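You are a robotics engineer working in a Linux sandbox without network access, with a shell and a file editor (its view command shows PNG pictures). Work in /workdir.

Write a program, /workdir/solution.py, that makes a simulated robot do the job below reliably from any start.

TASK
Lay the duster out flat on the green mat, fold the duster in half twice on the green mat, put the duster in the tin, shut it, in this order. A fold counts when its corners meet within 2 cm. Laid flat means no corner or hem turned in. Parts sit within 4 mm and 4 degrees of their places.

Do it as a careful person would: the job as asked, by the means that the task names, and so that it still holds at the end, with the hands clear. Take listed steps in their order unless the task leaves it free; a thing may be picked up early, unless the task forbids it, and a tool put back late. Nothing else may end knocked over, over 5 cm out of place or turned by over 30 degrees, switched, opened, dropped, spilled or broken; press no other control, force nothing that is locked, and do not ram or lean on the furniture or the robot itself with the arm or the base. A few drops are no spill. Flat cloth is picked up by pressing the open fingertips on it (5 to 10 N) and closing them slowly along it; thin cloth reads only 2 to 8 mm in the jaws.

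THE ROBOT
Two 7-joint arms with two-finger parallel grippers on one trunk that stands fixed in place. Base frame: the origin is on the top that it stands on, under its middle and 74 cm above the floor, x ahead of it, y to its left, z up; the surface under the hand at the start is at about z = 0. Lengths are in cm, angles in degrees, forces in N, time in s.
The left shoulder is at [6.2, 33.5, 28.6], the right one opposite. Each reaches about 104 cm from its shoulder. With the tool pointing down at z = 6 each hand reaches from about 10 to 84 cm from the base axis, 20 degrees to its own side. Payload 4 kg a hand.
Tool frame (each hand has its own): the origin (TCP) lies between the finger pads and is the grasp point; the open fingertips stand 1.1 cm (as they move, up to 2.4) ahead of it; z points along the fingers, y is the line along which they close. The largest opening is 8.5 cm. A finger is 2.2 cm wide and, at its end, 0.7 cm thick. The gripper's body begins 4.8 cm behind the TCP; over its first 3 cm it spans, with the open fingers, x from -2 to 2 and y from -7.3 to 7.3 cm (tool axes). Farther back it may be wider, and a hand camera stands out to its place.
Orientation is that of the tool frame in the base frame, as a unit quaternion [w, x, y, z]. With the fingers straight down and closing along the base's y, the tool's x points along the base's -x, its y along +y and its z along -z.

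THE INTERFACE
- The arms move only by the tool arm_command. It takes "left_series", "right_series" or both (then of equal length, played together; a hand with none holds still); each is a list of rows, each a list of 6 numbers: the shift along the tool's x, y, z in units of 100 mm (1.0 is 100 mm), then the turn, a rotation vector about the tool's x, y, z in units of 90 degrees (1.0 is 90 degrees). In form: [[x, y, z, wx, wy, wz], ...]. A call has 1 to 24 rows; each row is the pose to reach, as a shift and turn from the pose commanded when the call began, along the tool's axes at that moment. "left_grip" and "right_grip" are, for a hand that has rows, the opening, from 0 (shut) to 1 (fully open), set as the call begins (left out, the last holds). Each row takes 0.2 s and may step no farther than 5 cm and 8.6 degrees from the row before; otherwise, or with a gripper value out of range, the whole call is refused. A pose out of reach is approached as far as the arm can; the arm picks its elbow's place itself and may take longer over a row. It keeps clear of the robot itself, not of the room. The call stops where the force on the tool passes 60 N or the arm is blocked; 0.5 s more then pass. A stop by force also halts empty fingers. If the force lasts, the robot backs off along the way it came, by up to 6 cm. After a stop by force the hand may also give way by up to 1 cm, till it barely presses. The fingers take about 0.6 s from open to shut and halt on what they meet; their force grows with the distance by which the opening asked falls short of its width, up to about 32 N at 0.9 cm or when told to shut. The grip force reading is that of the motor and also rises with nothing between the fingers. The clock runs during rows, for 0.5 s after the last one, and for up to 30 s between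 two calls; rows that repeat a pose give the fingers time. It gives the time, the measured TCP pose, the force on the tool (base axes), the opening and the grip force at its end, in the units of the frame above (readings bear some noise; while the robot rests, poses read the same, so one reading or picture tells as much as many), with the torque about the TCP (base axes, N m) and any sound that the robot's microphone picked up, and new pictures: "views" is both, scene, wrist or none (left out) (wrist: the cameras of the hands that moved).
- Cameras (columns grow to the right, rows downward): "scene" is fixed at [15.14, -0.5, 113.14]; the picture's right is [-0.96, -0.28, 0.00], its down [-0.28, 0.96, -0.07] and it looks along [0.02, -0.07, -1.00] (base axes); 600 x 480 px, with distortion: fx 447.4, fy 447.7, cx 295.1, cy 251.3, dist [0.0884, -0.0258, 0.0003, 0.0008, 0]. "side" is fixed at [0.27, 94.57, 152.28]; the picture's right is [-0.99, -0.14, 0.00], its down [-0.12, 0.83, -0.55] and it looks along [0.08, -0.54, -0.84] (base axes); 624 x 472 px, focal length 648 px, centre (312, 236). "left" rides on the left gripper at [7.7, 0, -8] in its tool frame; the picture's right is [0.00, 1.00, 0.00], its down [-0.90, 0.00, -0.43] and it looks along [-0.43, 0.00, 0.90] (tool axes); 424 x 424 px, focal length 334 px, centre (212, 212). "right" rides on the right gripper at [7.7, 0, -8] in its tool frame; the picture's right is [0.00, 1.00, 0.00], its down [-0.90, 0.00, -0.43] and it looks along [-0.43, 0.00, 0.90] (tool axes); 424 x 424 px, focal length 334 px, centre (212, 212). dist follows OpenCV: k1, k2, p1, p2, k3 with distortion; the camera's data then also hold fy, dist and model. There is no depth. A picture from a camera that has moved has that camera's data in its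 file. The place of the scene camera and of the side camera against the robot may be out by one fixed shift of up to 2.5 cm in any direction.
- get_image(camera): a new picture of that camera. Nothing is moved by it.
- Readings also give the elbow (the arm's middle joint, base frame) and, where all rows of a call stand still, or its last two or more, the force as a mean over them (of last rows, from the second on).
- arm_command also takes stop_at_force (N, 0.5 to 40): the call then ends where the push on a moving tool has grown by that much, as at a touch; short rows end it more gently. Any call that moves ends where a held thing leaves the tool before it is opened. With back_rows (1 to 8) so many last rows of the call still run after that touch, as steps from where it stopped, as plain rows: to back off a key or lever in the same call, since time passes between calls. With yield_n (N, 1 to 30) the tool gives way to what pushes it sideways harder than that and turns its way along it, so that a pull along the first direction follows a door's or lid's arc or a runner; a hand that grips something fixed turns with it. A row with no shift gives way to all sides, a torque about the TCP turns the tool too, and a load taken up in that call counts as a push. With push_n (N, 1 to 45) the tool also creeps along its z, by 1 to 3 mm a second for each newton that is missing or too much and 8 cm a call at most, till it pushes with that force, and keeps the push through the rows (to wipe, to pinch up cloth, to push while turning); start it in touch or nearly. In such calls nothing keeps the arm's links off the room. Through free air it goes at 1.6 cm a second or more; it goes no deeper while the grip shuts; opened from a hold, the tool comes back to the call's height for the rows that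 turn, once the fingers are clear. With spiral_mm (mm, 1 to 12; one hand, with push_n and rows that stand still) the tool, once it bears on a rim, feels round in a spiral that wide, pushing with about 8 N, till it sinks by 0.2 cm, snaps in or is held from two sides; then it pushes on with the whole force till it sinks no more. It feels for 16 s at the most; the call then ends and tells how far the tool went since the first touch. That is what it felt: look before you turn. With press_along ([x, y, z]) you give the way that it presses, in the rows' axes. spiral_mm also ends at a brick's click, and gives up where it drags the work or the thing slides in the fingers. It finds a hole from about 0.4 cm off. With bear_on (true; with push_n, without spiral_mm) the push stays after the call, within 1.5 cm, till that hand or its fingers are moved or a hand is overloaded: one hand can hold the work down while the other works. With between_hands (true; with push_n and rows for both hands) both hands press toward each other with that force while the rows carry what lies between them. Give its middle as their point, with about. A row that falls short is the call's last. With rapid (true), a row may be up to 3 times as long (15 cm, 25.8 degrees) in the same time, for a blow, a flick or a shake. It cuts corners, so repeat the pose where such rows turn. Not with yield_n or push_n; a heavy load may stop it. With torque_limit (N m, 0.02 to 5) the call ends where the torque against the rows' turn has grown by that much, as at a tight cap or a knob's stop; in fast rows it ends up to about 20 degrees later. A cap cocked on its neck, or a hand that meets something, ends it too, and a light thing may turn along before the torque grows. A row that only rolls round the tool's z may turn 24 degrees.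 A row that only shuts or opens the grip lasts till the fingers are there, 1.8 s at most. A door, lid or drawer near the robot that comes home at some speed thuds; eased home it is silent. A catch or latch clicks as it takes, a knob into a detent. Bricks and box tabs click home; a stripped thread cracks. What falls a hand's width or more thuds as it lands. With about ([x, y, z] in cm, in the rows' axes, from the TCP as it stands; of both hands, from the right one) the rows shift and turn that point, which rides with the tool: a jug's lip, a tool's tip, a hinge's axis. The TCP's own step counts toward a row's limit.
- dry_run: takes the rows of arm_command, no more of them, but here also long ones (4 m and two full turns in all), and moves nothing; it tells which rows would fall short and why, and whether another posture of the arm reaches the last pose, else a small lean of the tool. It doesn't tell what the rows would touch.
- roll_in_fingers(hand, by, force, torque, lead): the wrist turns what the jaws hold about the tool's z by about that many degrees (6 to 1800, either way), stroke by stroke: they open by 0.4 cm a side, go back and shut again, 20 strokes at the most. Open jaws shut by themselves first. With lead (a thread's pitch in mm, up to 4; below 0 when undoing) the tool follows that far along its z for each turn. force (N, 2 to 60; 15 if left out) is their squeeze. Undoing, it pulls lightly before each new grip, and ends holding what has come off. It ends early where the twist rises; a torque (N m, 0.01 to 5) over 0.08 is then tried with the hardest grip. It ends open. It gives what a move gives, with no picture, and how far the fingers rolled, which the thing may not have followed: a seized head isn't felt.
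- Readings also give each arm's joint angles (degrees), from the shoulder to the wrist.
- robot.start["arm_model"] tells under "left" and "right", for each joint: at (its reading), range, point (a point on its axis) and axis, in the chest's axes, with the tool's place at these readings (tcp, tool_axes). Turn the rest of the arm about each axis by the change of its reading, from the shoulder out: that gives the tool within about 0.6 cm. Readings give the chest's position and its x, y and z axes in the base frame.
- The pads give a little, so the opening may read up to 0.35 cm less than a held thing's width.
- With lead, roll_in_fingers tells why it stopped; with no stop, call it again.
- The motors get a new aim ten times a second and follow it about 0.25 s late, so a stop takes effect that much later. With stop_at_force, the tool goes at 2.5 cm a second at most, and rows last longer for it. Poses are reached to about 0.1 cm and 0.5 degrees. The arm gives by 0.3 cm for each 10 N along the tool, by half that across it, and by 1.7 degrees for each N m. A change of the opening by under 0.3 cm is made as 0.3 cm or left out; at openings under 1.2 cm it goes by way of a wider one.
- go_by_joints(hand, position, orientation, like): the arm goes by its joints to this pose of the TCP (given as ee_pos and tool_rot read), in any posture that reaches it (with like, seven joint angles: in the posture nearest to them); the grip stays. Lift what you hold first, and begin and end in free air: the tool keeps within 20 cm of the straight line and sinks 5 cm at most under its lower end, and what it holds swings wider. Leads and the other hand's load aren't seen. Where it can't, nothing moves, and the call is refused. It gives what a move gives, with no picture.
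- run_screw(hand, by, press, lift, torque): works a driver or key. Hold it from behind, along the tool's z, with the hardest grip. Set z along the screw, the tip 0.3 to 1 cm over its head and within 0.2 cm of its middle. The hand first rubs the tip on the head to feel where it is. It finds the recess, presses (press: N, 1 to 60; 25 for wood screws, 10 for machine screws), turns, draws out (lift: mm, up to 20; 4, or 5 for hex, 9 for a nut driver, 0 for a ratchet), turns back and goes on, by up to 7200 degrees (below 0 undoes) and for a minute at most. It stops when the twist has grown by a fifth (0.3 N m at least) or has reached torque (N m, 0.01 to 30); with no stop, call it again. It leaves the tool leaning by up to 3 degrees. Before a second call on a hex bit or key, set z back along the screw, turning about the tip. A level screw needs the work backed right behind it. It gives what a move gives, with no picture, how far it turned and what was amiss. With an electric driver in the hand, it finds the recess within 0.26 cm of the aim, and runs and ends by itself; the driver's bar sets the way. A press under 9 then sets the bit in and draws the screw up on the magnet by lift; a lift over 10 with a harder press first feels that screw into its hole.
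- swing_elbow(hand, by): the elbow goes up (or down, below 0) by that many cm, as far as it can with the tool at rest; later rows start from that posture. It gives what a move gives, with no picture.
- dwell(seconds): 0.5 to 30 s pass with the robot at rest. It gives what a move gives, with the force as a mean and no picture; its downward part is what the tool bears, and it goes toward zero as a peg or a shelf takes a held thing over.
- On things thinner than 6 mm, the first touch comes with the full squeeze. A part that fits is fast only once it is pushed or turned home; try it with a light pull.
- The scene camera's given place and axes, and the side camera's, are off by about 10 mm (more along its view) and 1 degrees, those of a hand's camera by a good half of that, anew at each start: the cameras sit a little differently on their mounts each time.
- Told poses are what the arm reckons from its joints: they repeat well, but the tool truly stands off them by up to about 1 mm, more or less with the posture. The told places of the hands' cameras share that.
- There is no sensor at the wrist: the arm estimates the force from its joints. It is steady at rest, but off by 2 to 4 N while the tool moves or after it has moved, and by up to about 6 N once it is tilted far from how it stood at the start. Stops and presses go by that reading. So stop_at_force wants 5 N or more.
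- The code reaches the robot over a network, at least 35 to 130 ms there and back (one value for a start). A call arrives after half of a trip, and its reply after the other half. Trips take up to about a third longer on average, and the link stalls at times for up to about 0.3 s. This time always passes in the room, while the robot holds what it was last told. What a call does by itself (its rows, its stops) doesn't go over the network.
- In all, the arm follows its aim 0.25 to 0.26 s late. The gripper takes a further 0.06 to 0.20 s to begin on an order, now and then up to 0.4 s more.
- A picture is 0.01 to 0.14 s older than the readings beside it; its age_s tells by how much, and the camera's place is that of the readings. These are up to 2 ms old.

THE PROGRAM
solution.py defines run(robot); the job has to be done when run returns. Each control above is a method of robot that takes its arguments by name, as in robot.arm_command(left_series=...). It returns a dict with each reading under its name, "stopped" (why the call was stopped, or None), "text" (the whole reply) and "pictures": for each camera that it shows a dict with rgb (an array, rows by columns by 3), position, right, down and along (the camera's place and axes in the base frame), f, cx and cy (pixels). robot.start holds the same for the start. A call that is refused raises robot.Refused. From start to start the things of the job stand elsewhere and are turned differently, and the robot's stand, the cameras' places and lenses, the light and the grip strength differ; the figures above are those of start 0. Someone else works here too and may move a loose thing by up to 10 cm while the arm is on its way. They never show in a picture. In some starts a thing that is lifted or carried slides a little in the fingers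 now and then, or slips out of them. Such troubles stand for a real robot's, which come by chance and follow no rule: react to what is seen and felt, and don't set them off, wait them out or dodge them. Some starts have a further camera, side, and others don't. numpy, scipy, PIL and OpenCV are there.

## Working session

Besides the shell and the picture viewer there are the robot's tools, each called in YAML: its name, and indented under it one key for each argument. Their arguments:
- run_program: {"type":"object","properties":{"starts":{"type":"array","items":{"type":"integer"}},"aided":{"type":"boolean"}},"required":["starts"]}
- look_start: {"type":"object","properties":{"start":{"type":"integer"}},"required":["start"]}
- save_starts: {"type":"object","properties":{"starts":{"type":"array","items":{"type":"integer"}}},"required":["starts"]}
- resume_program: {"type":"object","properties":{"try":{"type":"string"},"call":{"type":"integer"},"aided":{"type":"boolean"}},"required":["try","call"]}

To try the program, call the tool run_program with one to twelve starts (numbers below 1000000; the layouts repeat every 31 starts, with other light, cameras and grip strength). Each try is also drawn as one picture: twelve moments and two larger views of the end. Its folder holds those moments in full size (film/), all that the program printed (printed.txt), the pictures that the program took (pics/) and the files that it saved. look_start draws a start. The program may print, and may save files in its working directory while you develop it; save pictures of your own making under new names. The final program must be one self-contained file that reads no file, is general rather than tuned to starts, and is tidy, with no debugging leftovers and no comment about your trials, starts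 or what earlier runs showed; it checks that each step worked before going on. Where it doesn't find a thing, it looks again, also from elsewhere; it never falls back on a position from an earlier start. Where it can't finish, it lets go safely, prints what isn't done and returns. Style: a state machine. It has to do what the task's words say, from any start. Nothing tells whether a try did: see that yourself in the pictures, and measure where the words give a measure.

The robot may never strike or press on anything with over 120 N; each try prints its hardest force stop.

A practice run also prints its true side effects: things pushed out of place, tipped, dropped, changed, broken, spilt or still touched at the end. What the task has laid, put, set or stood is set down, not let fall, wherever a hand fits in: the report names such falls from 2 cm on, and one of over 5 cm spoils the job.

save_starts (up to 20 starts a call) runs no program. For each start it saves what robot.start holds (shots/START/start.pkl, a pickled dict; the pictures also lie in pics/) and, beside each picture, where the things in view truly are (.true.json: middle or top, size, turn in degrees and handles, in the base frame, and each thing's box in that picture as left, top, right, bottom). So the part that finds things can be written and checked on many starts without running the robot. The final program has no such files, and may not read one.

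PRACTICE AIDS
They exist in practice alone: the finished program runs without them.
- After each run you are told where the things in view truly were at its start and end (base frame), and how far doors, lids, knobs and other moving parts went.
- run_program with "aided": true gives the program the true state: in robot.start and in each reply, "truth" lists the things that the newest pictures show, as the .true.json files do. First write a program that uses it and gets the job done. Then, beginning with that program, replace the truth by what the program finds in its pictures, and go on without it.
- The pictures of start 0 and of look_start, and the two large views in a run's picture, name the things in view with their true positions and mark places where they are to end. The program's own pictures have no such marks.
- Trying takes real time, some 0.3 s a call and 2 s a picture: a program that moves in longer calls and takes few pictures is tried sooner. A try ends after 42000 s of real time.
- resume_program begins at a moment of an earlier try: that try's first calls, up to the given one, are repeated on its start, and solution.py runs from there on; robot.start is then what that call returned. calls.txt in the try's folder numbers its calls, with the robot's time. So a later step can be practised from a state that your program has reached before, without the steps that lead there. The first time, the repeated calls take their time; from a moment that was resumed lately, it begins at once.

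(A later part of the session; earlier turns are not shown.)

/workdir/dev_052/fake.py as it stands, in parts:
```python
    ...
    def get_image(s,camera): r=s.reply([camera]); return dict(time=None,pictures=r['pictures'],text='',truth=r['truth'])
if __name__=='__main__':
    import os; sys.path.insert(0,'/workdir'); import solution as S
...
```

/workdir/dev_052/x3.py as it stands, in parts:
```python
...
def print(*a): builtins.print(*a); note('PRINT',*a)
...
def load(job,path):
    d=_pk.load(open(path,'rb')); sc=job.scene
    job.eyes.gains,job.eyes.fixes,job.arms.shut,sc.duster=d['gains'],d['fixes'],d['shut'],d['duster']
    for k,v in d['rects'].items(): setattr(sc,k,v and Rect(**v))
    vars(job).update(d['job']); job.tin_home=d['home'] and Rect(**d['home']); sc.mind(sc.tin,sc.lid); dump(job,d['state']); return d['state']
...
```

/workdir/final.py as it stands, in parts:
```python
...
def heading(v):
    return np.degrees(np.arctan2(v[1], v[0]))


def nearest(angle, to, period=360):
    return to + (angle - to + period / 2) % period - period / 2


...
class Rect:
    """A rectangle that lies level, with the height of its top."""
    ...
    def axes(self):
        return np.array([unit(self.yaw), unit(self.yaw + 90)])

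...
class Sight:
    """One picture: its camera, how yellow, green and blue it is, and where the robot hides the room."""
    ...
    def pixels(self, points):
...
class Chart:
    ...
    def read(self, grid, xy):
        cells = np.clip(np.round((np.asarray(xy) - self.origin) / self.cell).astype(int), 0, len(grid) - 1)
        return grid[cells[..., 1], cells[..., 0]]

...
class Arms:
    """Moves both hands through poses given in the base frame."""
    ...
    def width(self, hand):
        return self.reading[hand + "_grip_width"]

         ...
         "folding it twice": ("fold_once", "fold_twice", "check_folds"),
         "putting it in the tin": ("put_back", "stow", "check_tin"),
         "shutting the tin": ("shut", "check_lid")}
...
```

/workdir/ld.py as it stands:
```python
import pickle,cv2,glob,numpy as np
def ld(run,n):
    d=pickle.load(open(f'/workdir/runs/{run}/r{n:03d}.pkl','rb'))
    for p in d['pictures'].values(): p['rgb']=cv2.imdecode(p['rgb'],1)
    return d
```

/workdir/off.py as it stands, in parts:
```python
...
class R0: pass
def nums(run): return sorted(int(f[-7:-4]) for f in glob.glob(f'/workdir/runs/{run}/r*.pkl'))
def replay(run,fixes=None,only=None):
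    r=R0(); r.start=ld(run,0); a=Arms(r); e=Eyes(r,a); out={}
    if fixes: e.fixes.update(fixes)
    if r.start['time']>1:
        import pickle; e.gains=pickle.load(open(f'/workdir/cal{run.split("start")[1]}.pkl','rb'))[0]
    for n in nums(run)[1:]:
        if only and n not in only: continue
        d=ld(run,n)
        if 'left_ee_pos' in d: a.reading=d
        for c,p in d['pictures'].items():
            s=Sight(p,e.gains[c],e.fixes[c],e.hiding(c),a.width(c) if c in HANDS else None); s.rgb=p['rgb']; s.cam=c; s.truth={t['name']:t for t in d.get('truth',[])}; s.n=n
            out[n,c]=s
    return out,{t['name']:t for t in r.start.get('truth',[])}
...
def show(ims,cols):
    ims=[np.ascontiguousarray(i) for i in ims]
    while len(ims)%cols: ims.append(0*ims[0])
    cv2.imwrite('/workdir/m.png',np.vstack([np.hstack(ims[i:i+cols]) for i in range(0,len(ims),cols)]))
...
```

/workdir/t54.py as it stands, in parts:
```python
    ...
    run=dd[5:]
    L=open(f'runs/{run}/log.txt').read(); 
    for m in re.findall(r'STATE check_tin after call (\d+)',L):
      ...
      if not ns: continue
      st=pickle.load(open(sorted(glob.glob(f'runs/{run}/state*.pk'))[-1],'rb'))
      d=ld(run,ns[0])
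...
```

View /workdir/m.png

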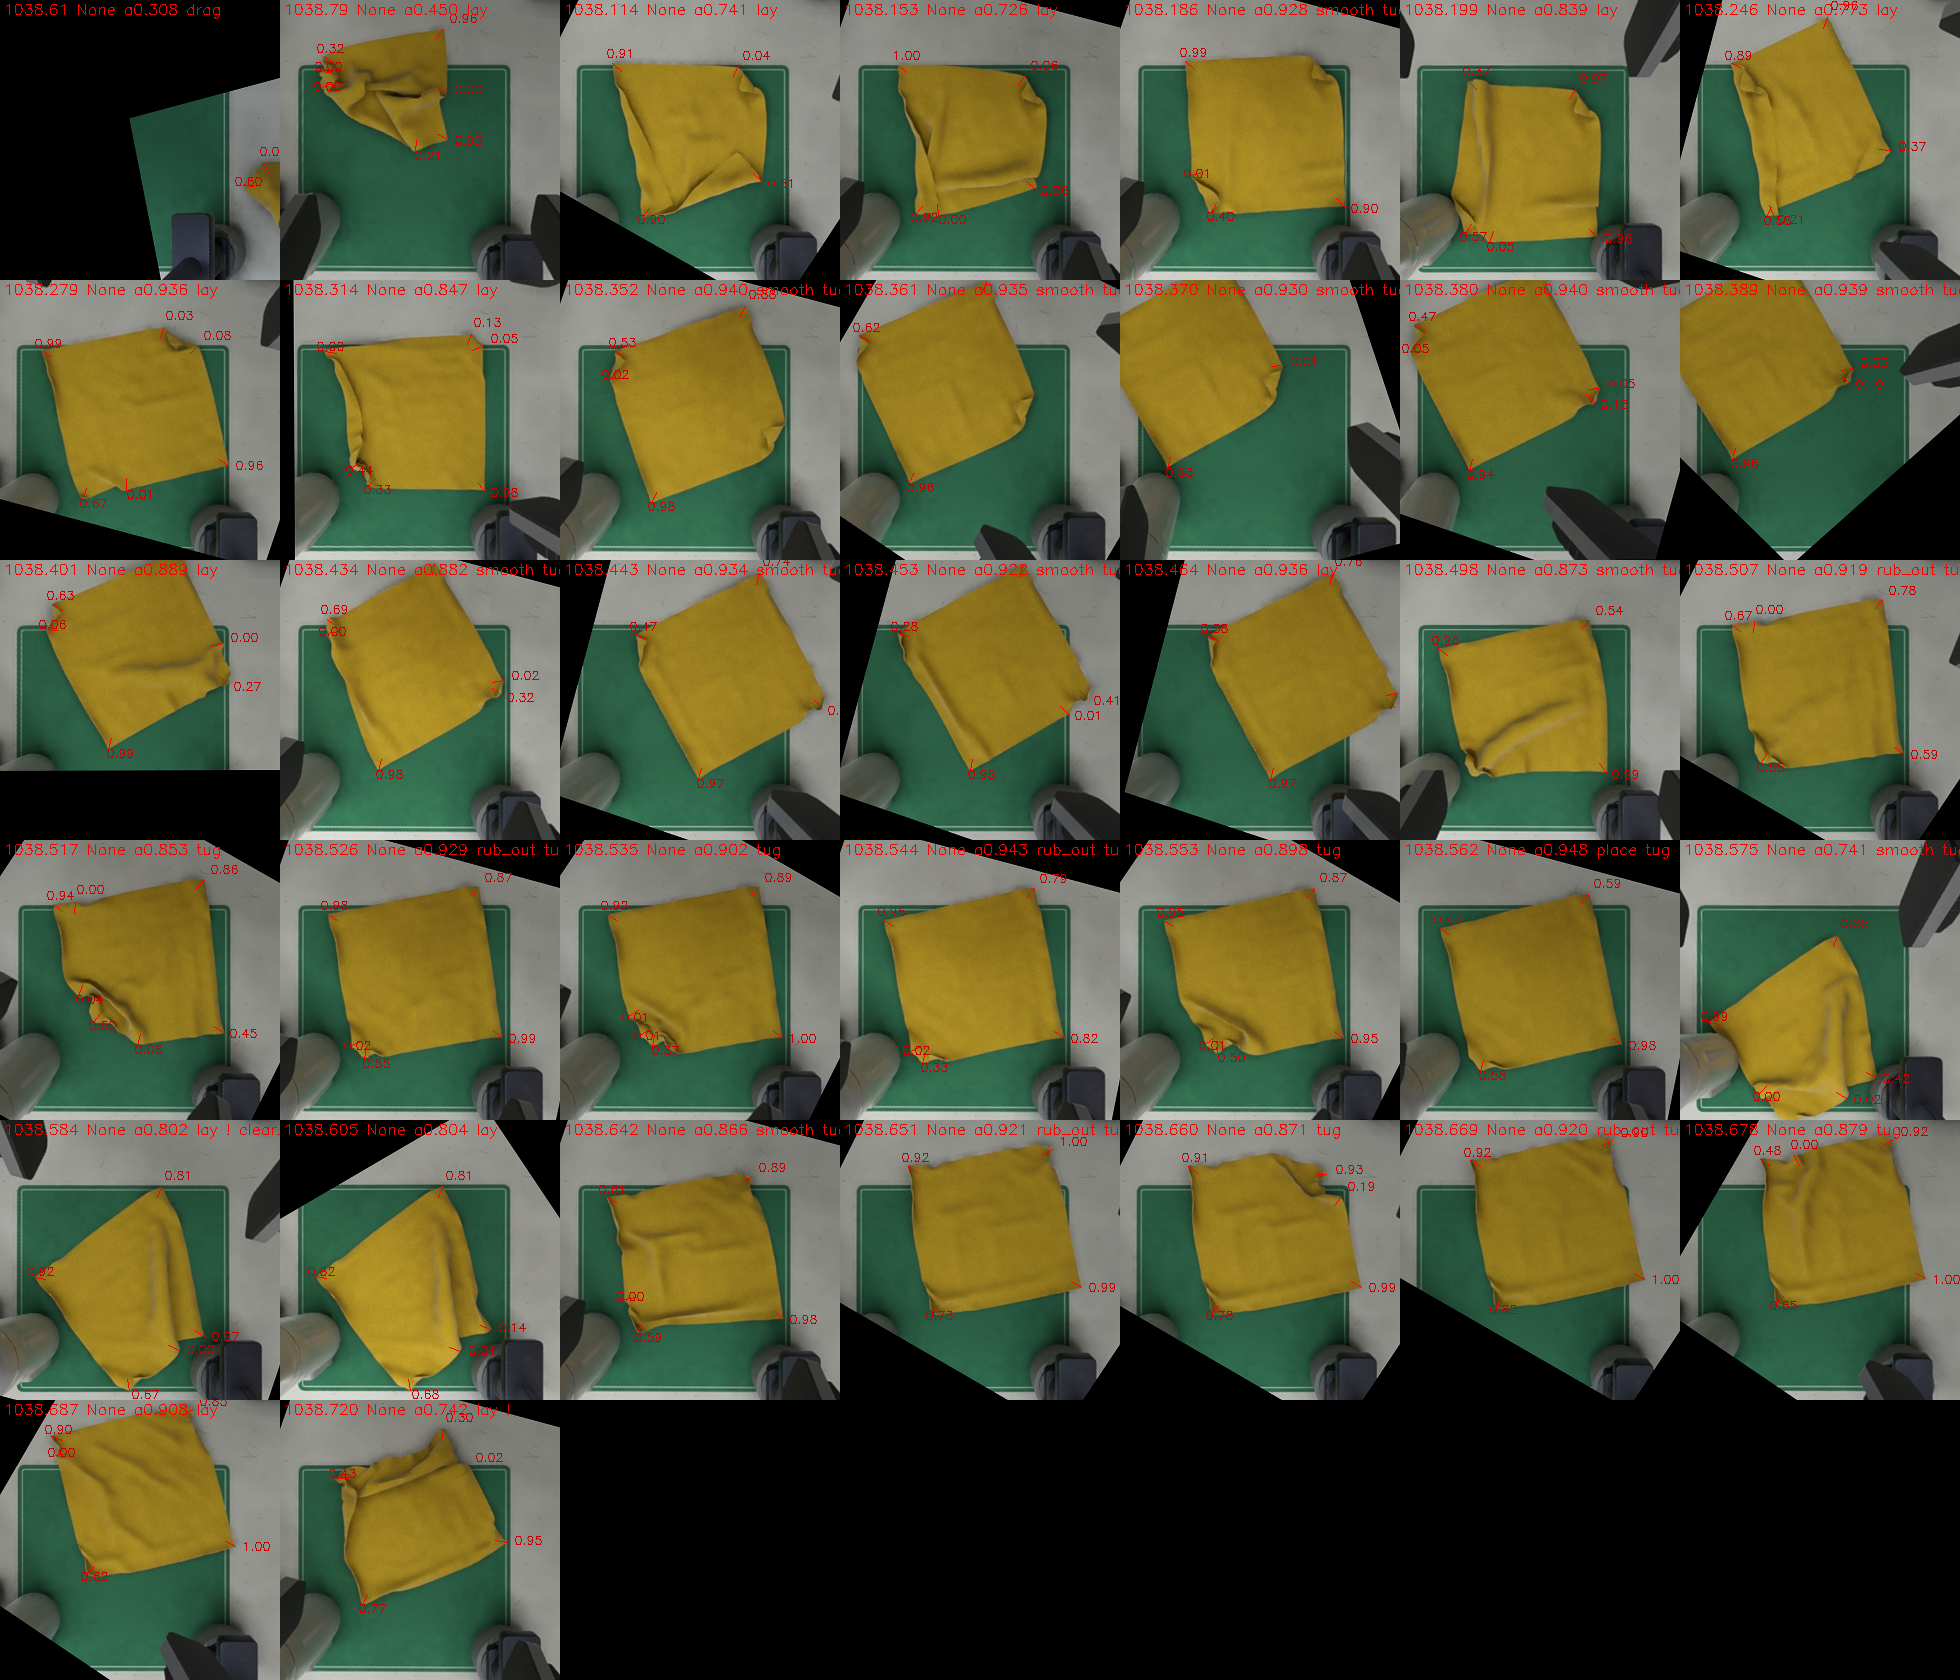

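```bash
cd /workdir; cat > t61.py <<'E'
# unaided: packet on the mat (at stow) and in the tin (at check_tin), with the true end corners
from off import *
import pickle
END={1023:[[36.2,-10.3,1.5],[35.9,-8.3,1.0],[35.5,-9.3,1.1],[35.7,-9.1,0.9]],1028:[[38.6,-2.6,0.8],[38.8,-2.1,0.6],[37.0,-3.9,1.9],[37.3,-3.2,0.5]],
1033:[[33.1,-8.1,1.5],[32.9,-7.3,0.9],[33.3,-7.1,0.8],[33.4,-6.9,0.6]],1043:[[42.3,7.2,1.3],[43.4,8.8,0.9],[43.0,8.8,0.8],[43.3,8.9,0.5]],
1048:[[25.3,-6.5,1.1],[25.2,-5.2,0.8],[25.4,-5.5,0.7],[26.0,-3.5,0.9]],1053:[[30.1,-7.3,1.0],[30.4,-6.1,0.9],[29.5,-6.5,0.6],[29.6,-6.3,0.5]],
1027:[[33.0,-15.5,0.9],[43.7,-19.8,3.0],[32.4,-15.5,0.8],[32.5,-13.6,0.6]],1032:[[34.9,-9.6,1.0],[34.5,-7.8,0.8],[34.0,-8.8,0.7],[34.1,-8.8,0.5]],
1037:[[42.9,6.2,1.9],[43.8,7.0,1.6],[43.4,7.4,0.9],[43.4,7.2,0.7]],1042:[[24.4,-13.7,1.6],[25.0,-12.6,1.0],[24.4,-11.8,0.7],[24.9,-11.6,0.5]],
1047:[[41.2,-0.8,0.9],[42.1,-0.1,0.8],[41.2,0.1,0.6],[41.4,0.0,0.5]]}
def view(run,k,st,R,n,z):
    d=ld(run,k); r=R0(); r.start=d; a=Arms(r); p=d['pictures']['right']; s=Sight(p,st['gains']['right'],st['fixes']['right'],((),()),a.width('right'))
    g=np.linspace(-10,10,n); uv=np.stack(np.meshgrid(g,-g),-1); P=np.dstack([R.centre+uv@R.axes(),np.full((n,n),z)])
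    im=cv2.remap(p['rgb'][:,:,::-1],s.pixels(P).astype(np.float32),None,cv2.INTER_CUBIC); return np.clip(im*(220/np.percentile(im,97)),0,255).astype(np.uint8)
if __name__=='__main__':
  ims=[];n=320
  for k,T in END.items():
    run=f'052_start{k}';T=np.array(T)
    L=open(f'runs/{run}/log.txt').read(); st=pickle.load(open(sorted(glob.glob(f'runs/{run}/state*.pk'))[-1],'rb'))
    f=lambda s:[x for x in nums(run) if x>int(re.findall(f'STATE {s} after call (\\d+)',L)[0])][0]
    tin=Rect(**st['rects']['tin']); c=tin.centre; R=Rect(c,nearest(tin.yaw,heading(T[:,:2].mean(0)-c)-135,90),1)
    a=view(run,f('stow'),st,Rect((24.4,21.6),0,1),n,1.0); im=view(run,f('check_tin'),st,R,n,1.2)
    for i in np.argsort(T[:,2]):
        u=(T[i,:2]-c)@R.axes().T; cv2.circle(im,(int((u[0]+10)/20*n),int((10-u[1])/20*n)),2,(0,0,255),-1)
    sp=np.linalg.norm(T[:,None]-T,axis=-1).max()
    cv2.putText(im,f'{k} {sp:.1f} yaw{R.yaw%360:.0f}',(4,14),0,.5,(255,255,255)); ims+=[a,im]
    print(k,round(sp,2),((T[:,:2]-c)@R.axes().T).round(1)[np.argsort(-T[:,2])].tolist())
  show(ims,6)
E
python3 t61.py
```

```text
1023 2.08 [[-7.4, 5.2], [-7.0, 6.3], [-6.0, 6.6], [-6.7, 6.3]]
1028 2.86 [[-8.8, 2.6], [-7.6, 4.3], [-7.5, 4.8], [-8.7, 3.4]]
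1033 1.53 [[-7.6, 5.4], [-7.5, 6.2], [-7.1, 6.3], [-6.9, 6.4]]
1043 2.13 [[-7.6, 4.0], [-6.9, 5.7], [-7.2, 5.7], [-7.0, 5.8]]
1048 3.09 [[-6.7, 6.1], [-5.7, 9.0], [-6.7, 7.4], [-6.5, 7.1]]
1053 1.24 [[-7.1, 6.4], [-6.6, 7.5], [-7.6, 7.2], [-7.5, 7.4]]
1027 13.02 [[-1.4, -4.9], [-6.9, 5.2], [-7.3, 5.6], [-6.1, 7.0]]
1032 1.85 [[-6.8, 5.9], [-6.1, 7.6], [-7.1, 7.1], [-7.0, 7.0]]
1037 1.64 [[-6.2, 6.7], [-6.1, 7.9], [-6.7, 7.9], [-6.6, 7.7]]
1042 2.42 [[-7.7, 3.9], [-7.1, 5.0], [-7.7, 5.8], [-7.2, 6.0]]
1047 1.14 [[-6.8, 6.6], [-6.4, 7.7], [-7.3, 7.3], [-7.1, 7.4]]
```

View /workdir/m.png

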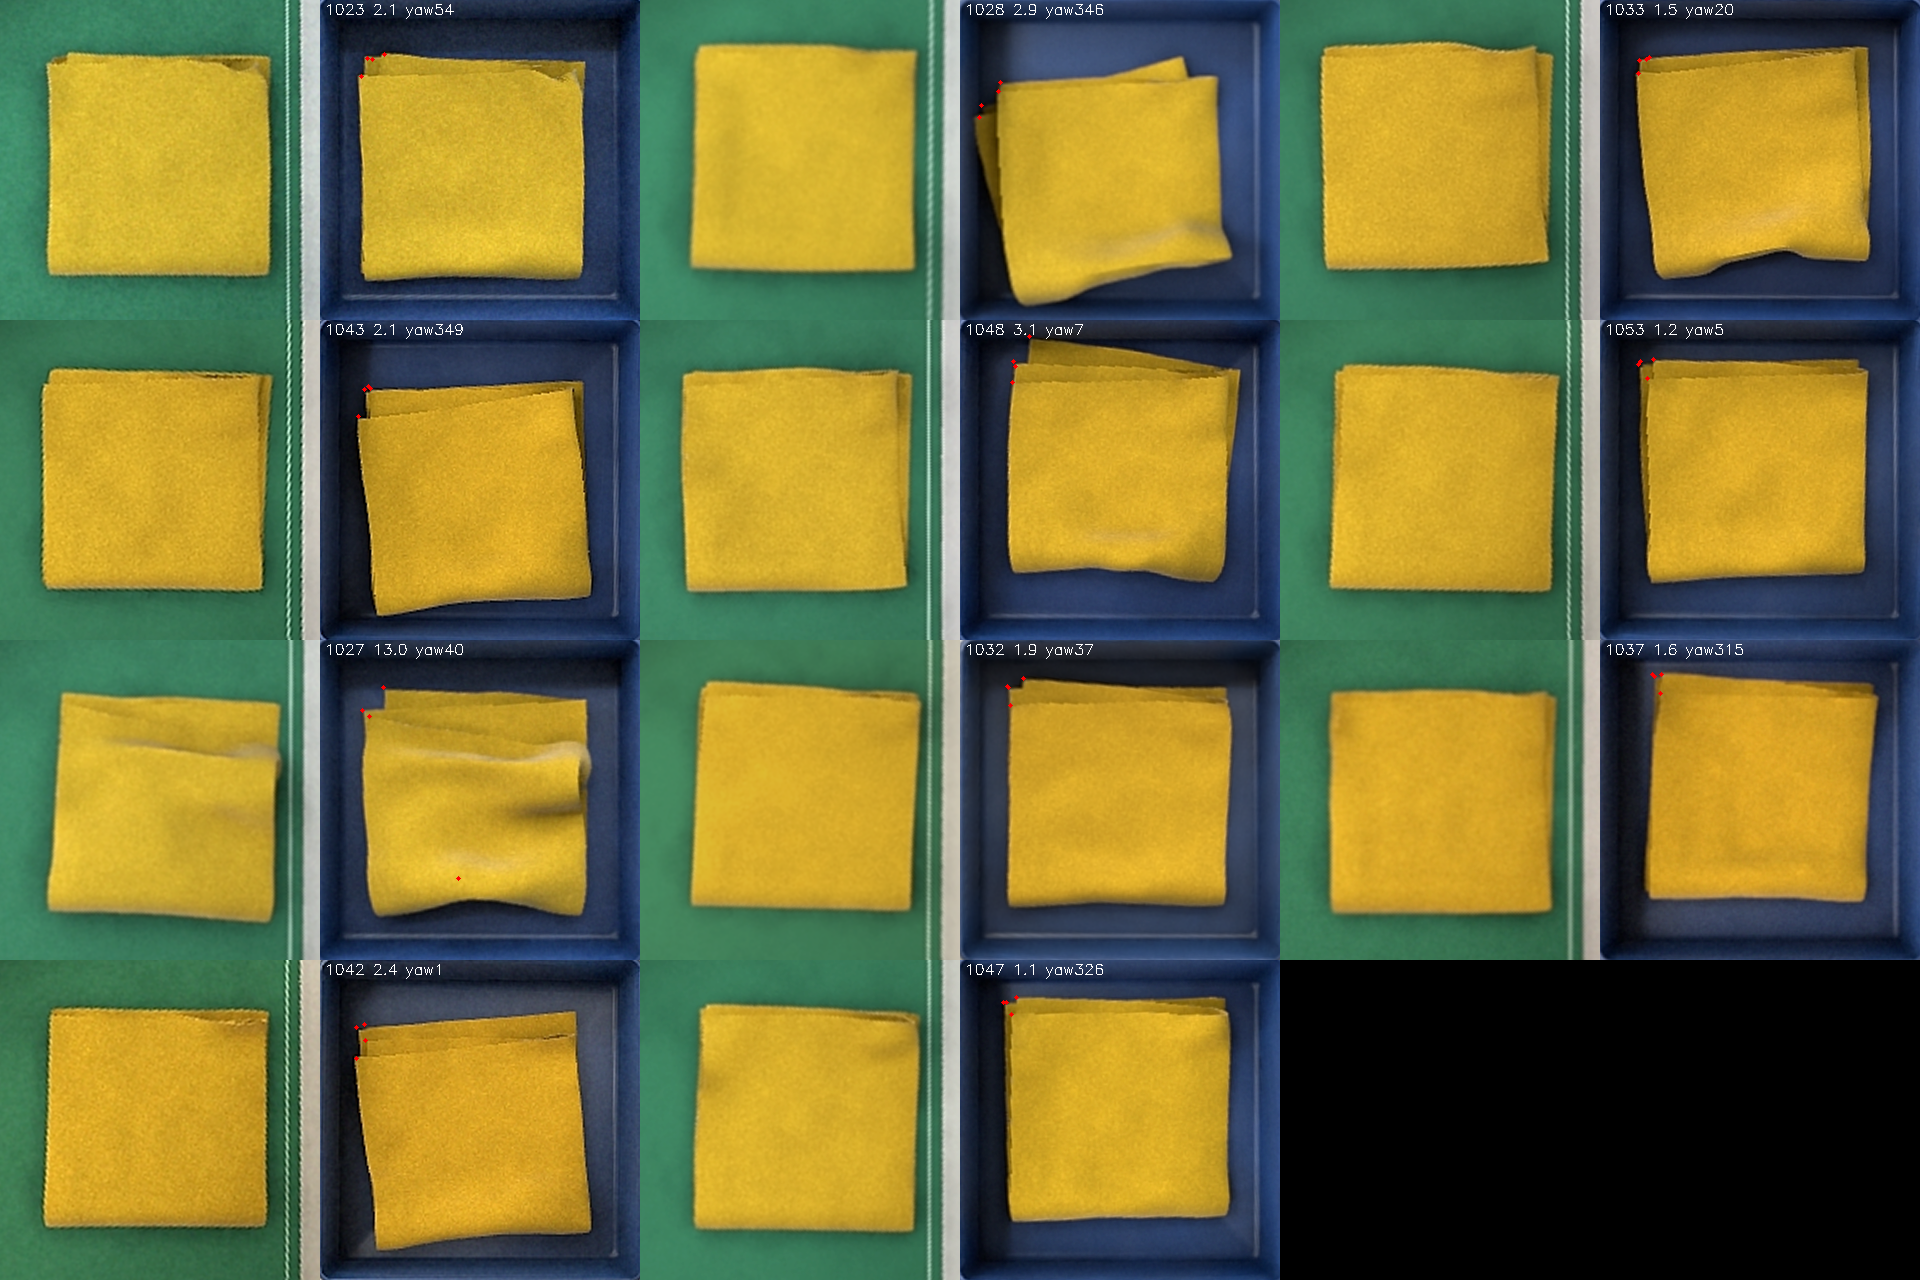

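```bash
cd /workdir; for r in 1023 1032 1048; do grep -oE 't=[0-9.]+ real=[0-9]+' runs/052_start$r/log.txt | tail -1; done; grep -n "even_out\|top_layer_lag\|def ledge\|def brightness" dev_0*/[a-z]*.py | grep "def " | cut -c1-120; sed -n '/^def top_layer_lag/,/^def lies_in_tin/p' dev_050/tin.py; sed -n '/def ledge/,/^$/p;/def brightness/,/^$/p' dev_050/cloth.py dev_050/sight.py; cat dev_050/s15.py; cat t42.py t56.py
```

```text
t=502.9 real=1777
t=592.3 real=1944
t=548.1 real=1784
dev_050/s15.py:5:def even_out(spreader,sight,way):
dev_050/s15.py:13:    def top_layer_lag(*a): _lag(*a); return 2.0,0.1
dev_050/sight.py:77:    def brightness(self, xy, z):
dev_050/tin.py:94:def top_layer_lag(sight, outline, front):
dev_050/tin.py:109:def even_out(spreader, sight, way):
dev_051/s15.py:5:def even_out(spreader,sight,way):
dev_051/s15.py:13:    def top_layer_lag(*a): _lag(*a); return 2.0,0.1
dev_052/s15.py:5:def even_out(spreader,sight,way):
dev_052/s15.py:13:    def top_layer_lag(*a): _lag(*a); return 2.0,0.1
def top_layer_lag(sight, outline, front):
    """How far the top layer's edge lies behind a stretch of the open edge, and by what slope it is turned.

    The edge shows as a straight step in brightness within the outline.
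    """
    lags, slopes, sides = np.arange(0.6, 4.5, RIM_STEP), np.linspace(-0.1, 0.3, 17), np.linspace(-5, 1, 25)
    lines = np.stack(np.broadcast_arrays(-lags[:, None, None] - np.outer(slopes, sides), sides), -1).reshape(-1, len(sides), 2)
    inner, outer = (front.centre + (lines + [ahead, 0]) @ front.axes() for ahead in (-0.2, 0.2))
    steps = np.clip(sight.brightness(inner, IN_TIN) - sight.brightness(outer, IN_TIN), -0.2, 0.2)
    steps = (steps * outline.read(cv2.erode(np.uint8(outline.mask), outline.disc(0.3)), outer)).mean(1).reshape(len(lags), -1)
    best = steps.max(1)
    k = np.flatnonzero((best == maximum_filter1d(best, 9)) & (best > 0.045)).max(initial=0)
    return lags[k], slopes[steps[k].argmax()]


def even_out(spreader, sight, way):
    """Draws the top layer's corner in the tin out to the open edge, which faces one way; False if it lies there."""
    scene = spreader.scene
    outline = Outline([sight], scene.tin.centre, 11, IN_TIN, blue_hides=False)
    front = Rect(outline.rim_toward(outline.centre + (FOLDED / 2 - 2) * unit(way + 90), way), way, 0)
    lag, slope = top_layer_lag(sight, outline, front)
    if lag < 1.1:
        return False
    scene.mind(scene.lid)
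    shift = [lag, -slope * FOLDED / 2] @ front.axes()
    spreader.tug(outline, Tip(front.at(-lag, -1.5), way + 180, 0), shift, -np.degrees(slope), depth=2.8)
    scene.mind(scene.tin, scene.lid)
    return True


def take_knob(arms, scene, knob, above, yaws, goal, turn=0.0):
    """Comes down on the lid's knob from a height and grips it, with the hand that has most room up to goal."""
    yaws, leans = np.array(list(product(yaws, range(-20, 21, 5)))).T
    heights = KNOB_GRIP + 1.1 * np.sin(np.radians(abs(leans)))
    plans = []
    for hand in HANDS:
        poses = unwound(hand, [pose(knob, z, yaw, lean, yaw) for z, yaw, lean in zip(heights, yaws, leans)])
        ends = np.array([turned(p, goal, turn) for p in poses]) + SEATED * UP
        room = np.min([room_for(hand, q, ROOM) for q in (poses, (poses + ends) / 2, ends)], axis=0)
        cost = (2 * np.maximum(2 - room, 0)**2 + (leans / 10)**2 + 3 * (hand == "left")
                + abs(poses[:, 3] - arms.where(hand)[3]) / 200)
        plans.append((cost.min(), hand, poses[cost.argmin()]))
    _, hand, p = min(plans, key=lambda plan: plan[0])
    scene.park(OTHER[hand])
    arms.travel(hand, p + above * UP, grip={hand: 5.6})
    if arms.touch(hand, p, 7):
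        arms.move({hand: arms.where(hand) + 0.4 * UP})
    arms.hold([hand], 2, grip={hand: 0})
    if arms.width(hand) < 2:
        leave_knob(arms, hand)
        raise Trouble("the lid's knob does not come into the fingers")
    return hand


def leave_knob(arms, hand):
    arms.hold([hand], 2, grip={hand: 5.6})
    arms.move({hand: arms.where(hand) + 8 * UP})


def set_lid_down(arms, hand, place, turn=0.0):
    """Takes the lid, if it is still held, to a free place and sets it down there."""
    lifted = arms.where(hand) * (1 - UP) + max(arms.where(hand)[2] + 1.5, KNOB_GRIP + SEATED + 3) * UP
    over = turned(lifted, place, turn)
    if arms.holds(hand) and arms.move({hand: [lifted, over]}, step=2.5, turn=5):
        arms.touch(hand, over * (1 - UP) + (KNOB_GRIP - 1.2) * UP, 9)


def put_lid_on(arms, scene):
    """Takes the lid by its knob and presses it onto the tin; True if it went home, else it is taken back."""
    tin, lid = scene.tin, scene.lid
    turn = nearest(tin.yaw - lid.yaw, 0, 90)
    hand = take_knob(arms, scene, lid.centre, 4, range(0, 360, 15), tin.centre, turn)
    start = arms.where(hand)
    seat = turned(start, tin.centre, turn) + SEATED * UP
    carried = arms.move({hand: [start + (SEATED + 1.8) * UP, seat + 1.8 * UP]}, step=2.5, turn=5)
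    zero = np.clip(arms.force(hand)[2], -4, 4)
    home = carried and arms.touch(hand, seat - 0.9 * UP, 6) and abs(arms.where(hand)[2] - seat[2]) < 0.25
    if home:
        arms.press(hand, [arms.where(hand)] * 3, zero + 10)
    else:
        set_lid_down(arms, hand, lid.centre, -turn)
    leave_knob(arms, hand)
    return home


def take_lid_off(arms, scene, knob):
    """Takes a lid that lies askew on the tin, or leans on it, back to where it lay before."""
    tin = scene.tin
    slope = heading([tin.outside(knob + step) - tin.outside(knob - step) for step in np.eye(2)])
    hand = take_knob(arms, scene, knob, 9, slope + np.add.outer([0, 180], [-15, 0, 15]).ravel(), scene.lid.centre)
    set_lid_down(arms, hand, scene.lid.centre)
    leave_knob(arms, hand)
    def brightness(self, xy, z):
        """The logarithm of the brightness on a grid of places at the level z."""
        at = self.pixels(np.dstack([xy, np.full(xy.shape[:2], z)])).astype(np.float32)
        return cv2.remap(self.light, at, None, cv2.INTER_LINEAR)


LIMIT.update(t=900,real=5200)
watch(None,'straighten_strip',True); watch(Spreader,'rub_out',True); watch(Job,'start_over',True); watch(None,'top_layer_lag')
_even=even_out
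def even_out(spreader,sight,way):
    global PRESSING
    n=startno()%3; keep=PRESSING
    PRESSING=PRESSING._replace(push=(5.0,3.0,5.0)[n],opening=(0.6,0.6,3.0)[n]); note('>> E',PRESSING.push,PRESSING.opening)
    try: return _even(spreader,sight,way)
    finally: PRESSING=keep
if os.environ.get('V')=='2':
    _lag=top_layer_lag
    def top_layer_lag(*a): _lag(*a); return 2.0,0.1
    def run(robot):
        job=begin(robot); job.find_things(); job.make_room(); job.scene.duster=np.array([24,15.]); job.fold_twice(); job.scene.duster=np.array([24,22.])
        job.robot._r.poly=Rect((24.7,22),0,14.2).corners(); job.put_back(); job.stow(); print(job.check_tin()); print(job.check_tin())

def _shut(self): raise Enough
Job.shut=_shut
# packet pinch: parameters, widths, corner spread before and after
import sys,glob,re,ast,numpy as np
np.set_printoptions(precision=1,suppress=True,floatmode='fixed',sign=' ',linewidth=200)
for r in sys.argv[1:]:
  for d in sorted(glob.glob(f'runs/{r}_start*'),key=lambda s:int(s.split('start')[-1])):
    try: L=open(d+'/log.txt').read().split('\n')
    except: continue
    st=None; D0=D1=None; ws=[]; par=None; hang=None; seq=[]; order=None; pend=False; done=False; S=''
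    for l in L:
        if l.startswith('STATE'):
            if st=='stow' and par: done=True
            st=l.split()[1]; pend=True
        if done and st!='check_tin': break
        if l.startswith('>> S'): S=l[3:5]
        m=re.match(r'(\d+) \w+ t=',l)
        if m: push='push_n' in l
        if l.startswith('    r [') and st=='stow':
            p=np.array(ast.literal_eval(l[6:l.index(']')+1])); w=float(l.split(' w ')[1].split()[0]); F=ast.literal_eval(l[l.index('F [')+2:].split(']')[0]+']')
            if push and hang is None: seq.append((w,F[1],p[1],p[2]))
        if l.startswith('== pinch') and st=='stow' and 'right' in l:
            m=re.match(r'== pinch \[\. right (\[.*?\]) (\S+) (\S+)',l); P0=ast.literal_eval(m[1]); par=f'o{m[2][:3]} p{m[3][:4]} tilt{np.hypot(*P0[4:]):.1f}'; ws.append(w); sq=seq; seq=[]
        if l.startswith('    T'):
            T=np.array(ast.literal_eval(l[6:l.index(' top')])); D=np.linalg.norm(T[:,None]-T,axis=-1).max()
            if st=='stow' and D0 is None: D0=D; T0=T
            if st=='stow' and par and p[2]>18 and hang is None: hang=(T[:,2]-p[2]).min(); wh=w
            if st in('stow','check_tin') and hang and p[2]<6 or st=='check_tin': D1=D; T1=T
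    if par and D1 and hang:
        M=lambda T:np.linalg.norm(T[:,None,:2]-T[:,:2],axis=-1)
        print(d[5:8],d[14:].ljust(3),S,par,'w',ws,wh,'chg %.1f'%abs(M(T1)-M(T0)).max(),'in',' '.join(f'{c+a/2-sq[0][2]-sq[0][0]/2:+.1f}' for a,b,c,z in sq[1:-1]),'z',' '.join(f'{z:.2f}' for a,b,c,z in sq[:-1]))
import sys,glob,re,ast,numpy as np
np.set_printoptions(precision=1,suppress=True,floatmode='fixed',sign=' ',linewidth=200)
for R in sys.argv[1:]:
  for d in sorted(glob.glob(f'runs/{R}_start*')):
    st=None;out={};order=None;pend=False
    for l in open(d+'/log.txt'):
        if l.startswith('STATE'): st=l.split()[1]; pend=True
        if l.startswith('    T'):
            T=np.array(ast.literal_eval(l[6:l.index(' top')])); top=float(l.split(' top ')[1].split()[0])
            if st=='spread' and 'fold_twice' not in out: F=T
            if pend and st=='fold_twice' and order is None:
                near=np.argsort(T[:,1])[:2]; far=np.argsort(T[:,1])[2:]
                order=[*near[np.argsort(F[near,1])],*far[np.argsort(F[far,1])][::-1]]; out['flat']=F[order,2]
            if pend and order and st in('fold_twice','check_folds','stow','check_tin') and st not in out: out[st]=np.r_[T[order,2],top]
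            pend=False
    print(d[14:],*[f'{k[-5:]} {v}' for k,v in out.items()])
```

```bash
cd /workdir; cat > t62.py <<'E'
# corner offsets (top, 2nd, 3rd vs bottom; lateral, along) at each state from check_folds on
import sys,glob,re,ast,numpy as np
np.set_printoptions(precision=1,suppress=True,floatmode='fixed',sign=' ',linewidth=200)
def rows(d):
    st=None;order=None;pend=False;out=[];F=None;tag=''
    for l in open(d+'/log.txt'):
        if l.startswith('STATE'):
            st=l.split()[1]; pend=True
            if st in('unfold',): order=None
        if l.startswith('>> E') or l.startswith('>> S'): tag+=' '+l[3:].strip()
        if l.startswith('== top_layer_lag'): tag+=' lag'+l.split('->')[1].strip()
        if l.startswith('    T'):
            T=np.array(ast.literal_eval(l[6:l.index(' top')]))
            if st=='spread': F=T; order=None
            if pend and st=='fold_twice' and order is None and F is not None:
                near=np.argsort(T[:,1])[:2]; far=np.argsort(T[:,1])[2:]
                order=[*near[np.argsort(F[near,1])],*far[np.argsort(F[far,1])][::-1]]
            if pend and order and st in('check_folds','check_tin','shut'): out.append((st,tag,T[order])); tag=''
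            pend=False
    return out
if __name__=='__main__':
  for R in sys.argv[1:]:
    for d in sorted(glob.glob(f'runs/{R}_start*')):
        for st,tag,T in rows(d):
            if st=='check_folds': ax=np.eye(2)
            else:
                import pickle; t=pickle.load(open(sorted(glob.glob(d+'/state*.pk'))[-1],'rb'))['rects']['tin']; v=T[:,:2].mean(0)-t['centre']; a=np.degrees(np.arctan2(v[1],v[0]))-135; y=np.radians(a+(t['yaw']-a+45)%90-45); ax=np.array([[np.cos(y),np.sin(y)],[-np.sin(y),np.cos(y)]])
            o=(T[:3,:2]-T[3,:2])@ax.T
            print(d[5:8],d[14:],st[-5:],'%.1f'%np.linalg.norm(T[:,None]-T,axis=-1).max(),'along',o[:,1],'lat',o[:,0],'z',T[:,2],tag)
E
python3 t62.py 050 051 | cut -c1-170
```

```text
050 406 folds 1.3 along [-0.7 -0.3 -0.1] lat [ 0.3  0.5 -0.1] z [ 1.3  1.2  0.7  0.3] 
050 406 k_tin 18.1 along [-0.3  6.7  8.3] lat [  2.1  15.5   8.3] z [ 1.8  7.3  4.7  0.7] 
050 407 folds 1.2 along [-0.1  0.8 -0.3] lat [ 0.6  0.6  0.1] z [ 1.3  0.8  0.5  0.3] 
050 407 k_tin 2.6 along [-1.5  0.9  0.4] lat [ 0.1  0.9  0.0] z [ 1.3  1.1  0.7  0.5] 
050 407 k_tin 2.5 along [-1.4  0.9  0.4] lat [ 0.1  0.9  0.1] z [ 1.3  1.2  0.8  0.5]  E 5.0 3.0 lag[2.20 0.02]
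050 407 k_tin 2.7 along [-0.7 -0.0  0.0] lat [ 0.1  1.1  0.3] z [ 1.8  3.0  1.8  0.5]  E 5.0 3.0 lag[2.30 0.00]
050 407 k_tin 3.0 along [-0.3  0.0  0.0] lat [-0.1  0.9  0.1] z [ 2.1  3.4  2.0  0.5]  E 5.0 3.0 lag[1.50 -0.02]
050 408 folds 1.3 along [-0.6  0.0 -0.2] lat [-0.1 -0.3  0.1] z [ 1.4  0.6  0.5  0.3] 
050 408 k_tin 3.4 along [-2.6 -1.2  0.2] lat [-1.9 -1.3  0.1] z [ 1.5  1.0  0.9  0.6] 
050 408 k_tin 2.7 along [-1.2  0.0  0.0] lat [-2.1 -1.3  0.2] z [ 1.5  1.7  2.4  0.6]  E 5.0 0.6 lag[2.60 0.05]
050 408 k_tin 2.8 along [-0.8 -0.0 -0.1] lat [-2.3 -1.5  0.2] z [ 1.7  2.0  2.7  0.5]  E 5.0 0.6 lag[1.30 -0.02]
050 410 folds 0.8 along [-0.4  0.0 -0.4] lat [ 0.0  0.6 -0.1] z [ 0.6  0.6  0.5  0.3] 
050 410 k_tin 2.5 along [-2.2 -0.3 -1.8] lat [-0.9  0.2 -1.8] z [ 0.9  0.9  0.8  0.6] 
050 410 k_tin 2.6 along [-1.2 -0.0 -0.9] lat [-1.1  0.3 -1.9] z [ 1.6  2.7  1.6  0.5]  E 5.0 3.0 lag[2.20 0.12]
050 410 k_tin 3.0 along [-0.0 -0.0 -0.0] lat [-1.0  0.1 -1.8] z [ 2.3  3.5  1.8  0.5]  E 5.0 3.0 lag[1.60 -0.02]
050 411 folds 4.0 along [-1.6  0.9 -1.5] lat [ 0.0  2.8 -0.2] z [ 1.9  0.6  1.7  0.6] 
050 412 folds 0.9 along [-0.2  0.6 -0.3] lat [ 0.1  0.1  0.0] z [ 1.1  0.6  0.5  0.3] 
050 412 k_tin 3.3 along [-2.0  0.9  0.3] lat [-0.8  0.7 -0.0] z [ 0.9  1.0  0.7  0.5] 
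050 412 k_tin 2.9 along [-1.8  0.2  0.2] lat [-1.1  0.6 -0.1] z [ 0.9  2.1  0.7  0.6]  E 3.0 0.6 lag[2.50 0.10]
050 412 k_tin 2.9 along [-1.2  0.0  0.0] lat [-1.3  0.6  0.0] z [ 1.2  3.0  1.8  0.7]  E 3.0 0.6 lag[1.80 -0.05]
050 412 k_tin 3.1 along [-0.3 -0.0 -0.0] lat [-1.0  1.0  0.2] z [ 1.7  3.5  2.1  0.6]  E 3.0 0.6 lag[1.60 0.08]
050 413 folds 1.6 along [-0.8 -0.1 -0.4] lat [-0.1 -0.1  0.0] z [ 1.7  0.7  0.5  0.3] 
050 413 k_tin 3.8 along [-3.5 -2.4  0.1] lat [-1.3 -0.8  0.1] z [ 1.7  1.0  1.6  0.7] 
050 413 k_tin 3.2 along [-0.6  0.0  0.1] lat [-3.1 -2.6 -1.3] z [ 2.3  2.4  4.5  2.4]  E 5.0 3.0 lag[3.60 0.02]
050 413 k_tin 3.7 along [-0.9 -0.4 -1.5] lat [-3.6 -2.8 -1.6] z [ 4.3  4.6  6.1  4.2]  E 5.0 3.0 lag[2.60 -0.05]
050 413 k_tin 3.6 along [-0.3 -0.2 -1.2] lat [-3.2 -2.6 -1.5] z [ 1.5  2.0  1.2  3.0]  E 5.0 3.0 lag[1.70 -0.10]
050 414 folds 0.9 along [-0.4  0.0 -0.5] lat [-0.2  0.0  0.0] z [ 1.1  1.0  0.5  0.3] 
050 414 k_tin 4.4 along [-3.4 -3.2 -3.3] lat [-2.8 -2.5 -2.4] z [ 1.2  1.1  0.8  1.0] 
050 415 folds 1.0 along [-0.8  0.1 -0.4] lat [-0.1  0.0  0.0] z [ 0.9  0.6  0.5  0.3] 
050 415 k_tin 15.2 along [-4.8  2.6  4.0] lat [-2.9  9.9  4.3] z [ 0.5  4.3  0.3  1.8] 
050 416 folds 1.5 along [-0.2  0.5 -0.4] lat [-0.2 -0.4  0.0] z [ 1.8  0.6  0.5  0.3] 
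050 416 k_tin 2.4 along [-1.9 -0.2  0.1] lat [-0.7 -0.1 -0.0] z [ 1.9  1.3  0.9  0.6] 
050 416 k_tin 2.3 along [-1.8 -0.2  0.2] lat [-0.8 -0.3 -0.0] z [ 1.6  1.2  0.9  0.6]  E 5.0 3.0 lag[1.50 0.02]
050 416 k_tin 2.1 along [-1.5  0.1  0.0] lat [-0.7 -0.1  0.0] z [ 1.8  1.7  0.7  0.5]  E 5.0 3.0 lag[1.50 0.02]
050 416 k_tin 2.6 along [-0.8 -0.0 -0.0] lat [-1.4 -0.6 -0.6] z [ 2.3  3.0  0.6  0.5]  E 5.0 3.0 lag[1.50 0.00]
050 417 folds 1.4 along [-0.7  0.1 -0.3] lat [-0.4 -0.2  0.0] z [ 1.4  0.6  0.4  0.3] 
050 417 k_tin 19.1 along [-2.0 13.6 10.5] lat [ 5.5 -4.9 -5.6] z [ 3.0  6.2  0.1  0.9] 
050 421 folds 1.9 along [-0.1  0.8 -0.3] lat [ 0.9  0.5  0.0] z [ 2.0  0.6  0.5  0.3] 
050 421 k_tin 2.8 along [-2.1 -0.7  0.1] lat [-0.2 -0.1 -0.0] z [ 2.3  1.0  1.0  0.5] 
050 421 k_tin 2.7 along [-1.9 -0.5  0.0] lat [-0.2 -0.2  0.1] z [ 2.4  1.3  1.5  0.5]  E 3.0 0.6 lag[1.90 -0.02]
050 421 k_tin 2.4 along [-1.4 -0.2  0.0] lat [-0.2 -0.1  0.2] z [ 2.4  1.9  2.0  0.5]  E 3.0 0.6 lag[1.60 0.00]
050 421 k_tin 2.3 along [-1.0 -0.2  0.0] lat [-0.2 -0.2  0.1] z [ 2.6  1.9  2.0  0.5]  E 3.0 0.6 lag[1.20 -0.02]
051 437 folds 7.3 along [ 6.6  7.0 -0.3] lat [ 0.2  0.6 -0.1] z [ 1.0  0.4  0.5  0.3] 
051 437 folds 24.6 along [-22.4   2.1  -2.1] lat [ 5.4  3.5 -0.1] z [ 2.2  1.7  1.1  0.5] 
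051 438 folds 1.4 along [-0.5  0.6 -0.4] lat [ 0.1 -0.1  0.2] z [ 1.4  0.6  0.5  0.3] 
051 438 k_tin 5.8 along [-4.5 -3.2 -4.8] lat [-3.0 -2.7 -3.3] z [ 1.2  0.6  0.5  0.7]  S1
051 439 folds 0.8 along [-0.5  0.3 -0.2] lat [ 0.2  0.2  0.0] z [ 0.8  0.6  0.5  0.3] 
051 439 k_tin 1.4 along [-1.2  0.1  0.0] lat [ 0.0  0.4  0.0] z [ 0.9  0.8  0.7  0.5]  S2
051 442 folds 1.0 along [-0.7 -0.3 -0.4] lat [-0.3 -0.1  0.0] z [ 0.9  0.6  0.5  0.3] 
051 442 k_tin 1.7 along [-1.5 -0.1 -0.3] lat [-0.8 -0.3 -0.2] z [ 1.0  1.0  0.7  0.6]  S0
051 442 folds 1.3 along [-0.2  0.1 -0.2] lat [ 0.3  0.1  0.2] z [ 1.8  1.4  0.7  0.6] 
051 445 folds 1.0 along [-0.9 -0.2 -0.4] lat [-0.2 -0.1  0.0] z [ 1.0  0.9  0.7  0.5] 
051 447 folds 2.6 along [-0.6  0.3 -0.4] lat [ 0.2  0.0  0.1] z [ 2.8  1.1  0.9  0.3] 
051 447 k_tin 8.8 along [ 7.1  7.8  6.0] lat [-4.3 -4.1 -5.8] z [ 0.7  0.5  0.5  0.5]  S0
051 451 folds 1.4 along [-0.4  0.3 -0.2] lat [ 0.1 -0.1 -0.1] z [ 1.6  0.7  0.5  0.3] 
051 452 folds 1.7 along [-0.8  0.2 -0.2] lat [-0.4  0.1  0.0] z [ 1.8  0.6  0.5  0.3] 
051 458 folds 0.8 along [-0.5  0.0 -0.4] lat [-0.1 -0.2  0.2] z [ 0.9  0.5  0.5  0.3] 
051 458 k_tin 1.1 along [-0.9  0.0 -0.3] lat [ 0.3  0.4 -0.3] z [ 1.2  0.9  0.8  0.6]  S0
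051 459 folds 0.8 along [-0.3  0.3 -0.4] lat [-0.3 -0.3 -0.1] z [ 1.0  0.6  0.4  0.3] 
051 462 folds 0.9 along [-0.2  0.3 -0.2] lat [ 0.4  0.1  0.0] z [ 1.1  0.6  0.5  0.3] 
051 462 k_tin 1.3 along [-0.9  0.3 -0.1] lat [ 0.5  0.7 -0.1] z [ 1.1  0.8  0.7  0.5]  S2
051 462 folds 4.0 along [-0.4  1.7 -1.8] lat [ 1.1  1.6 -0.1] z [ 1.6  0.7  1.4  0.7] 
```

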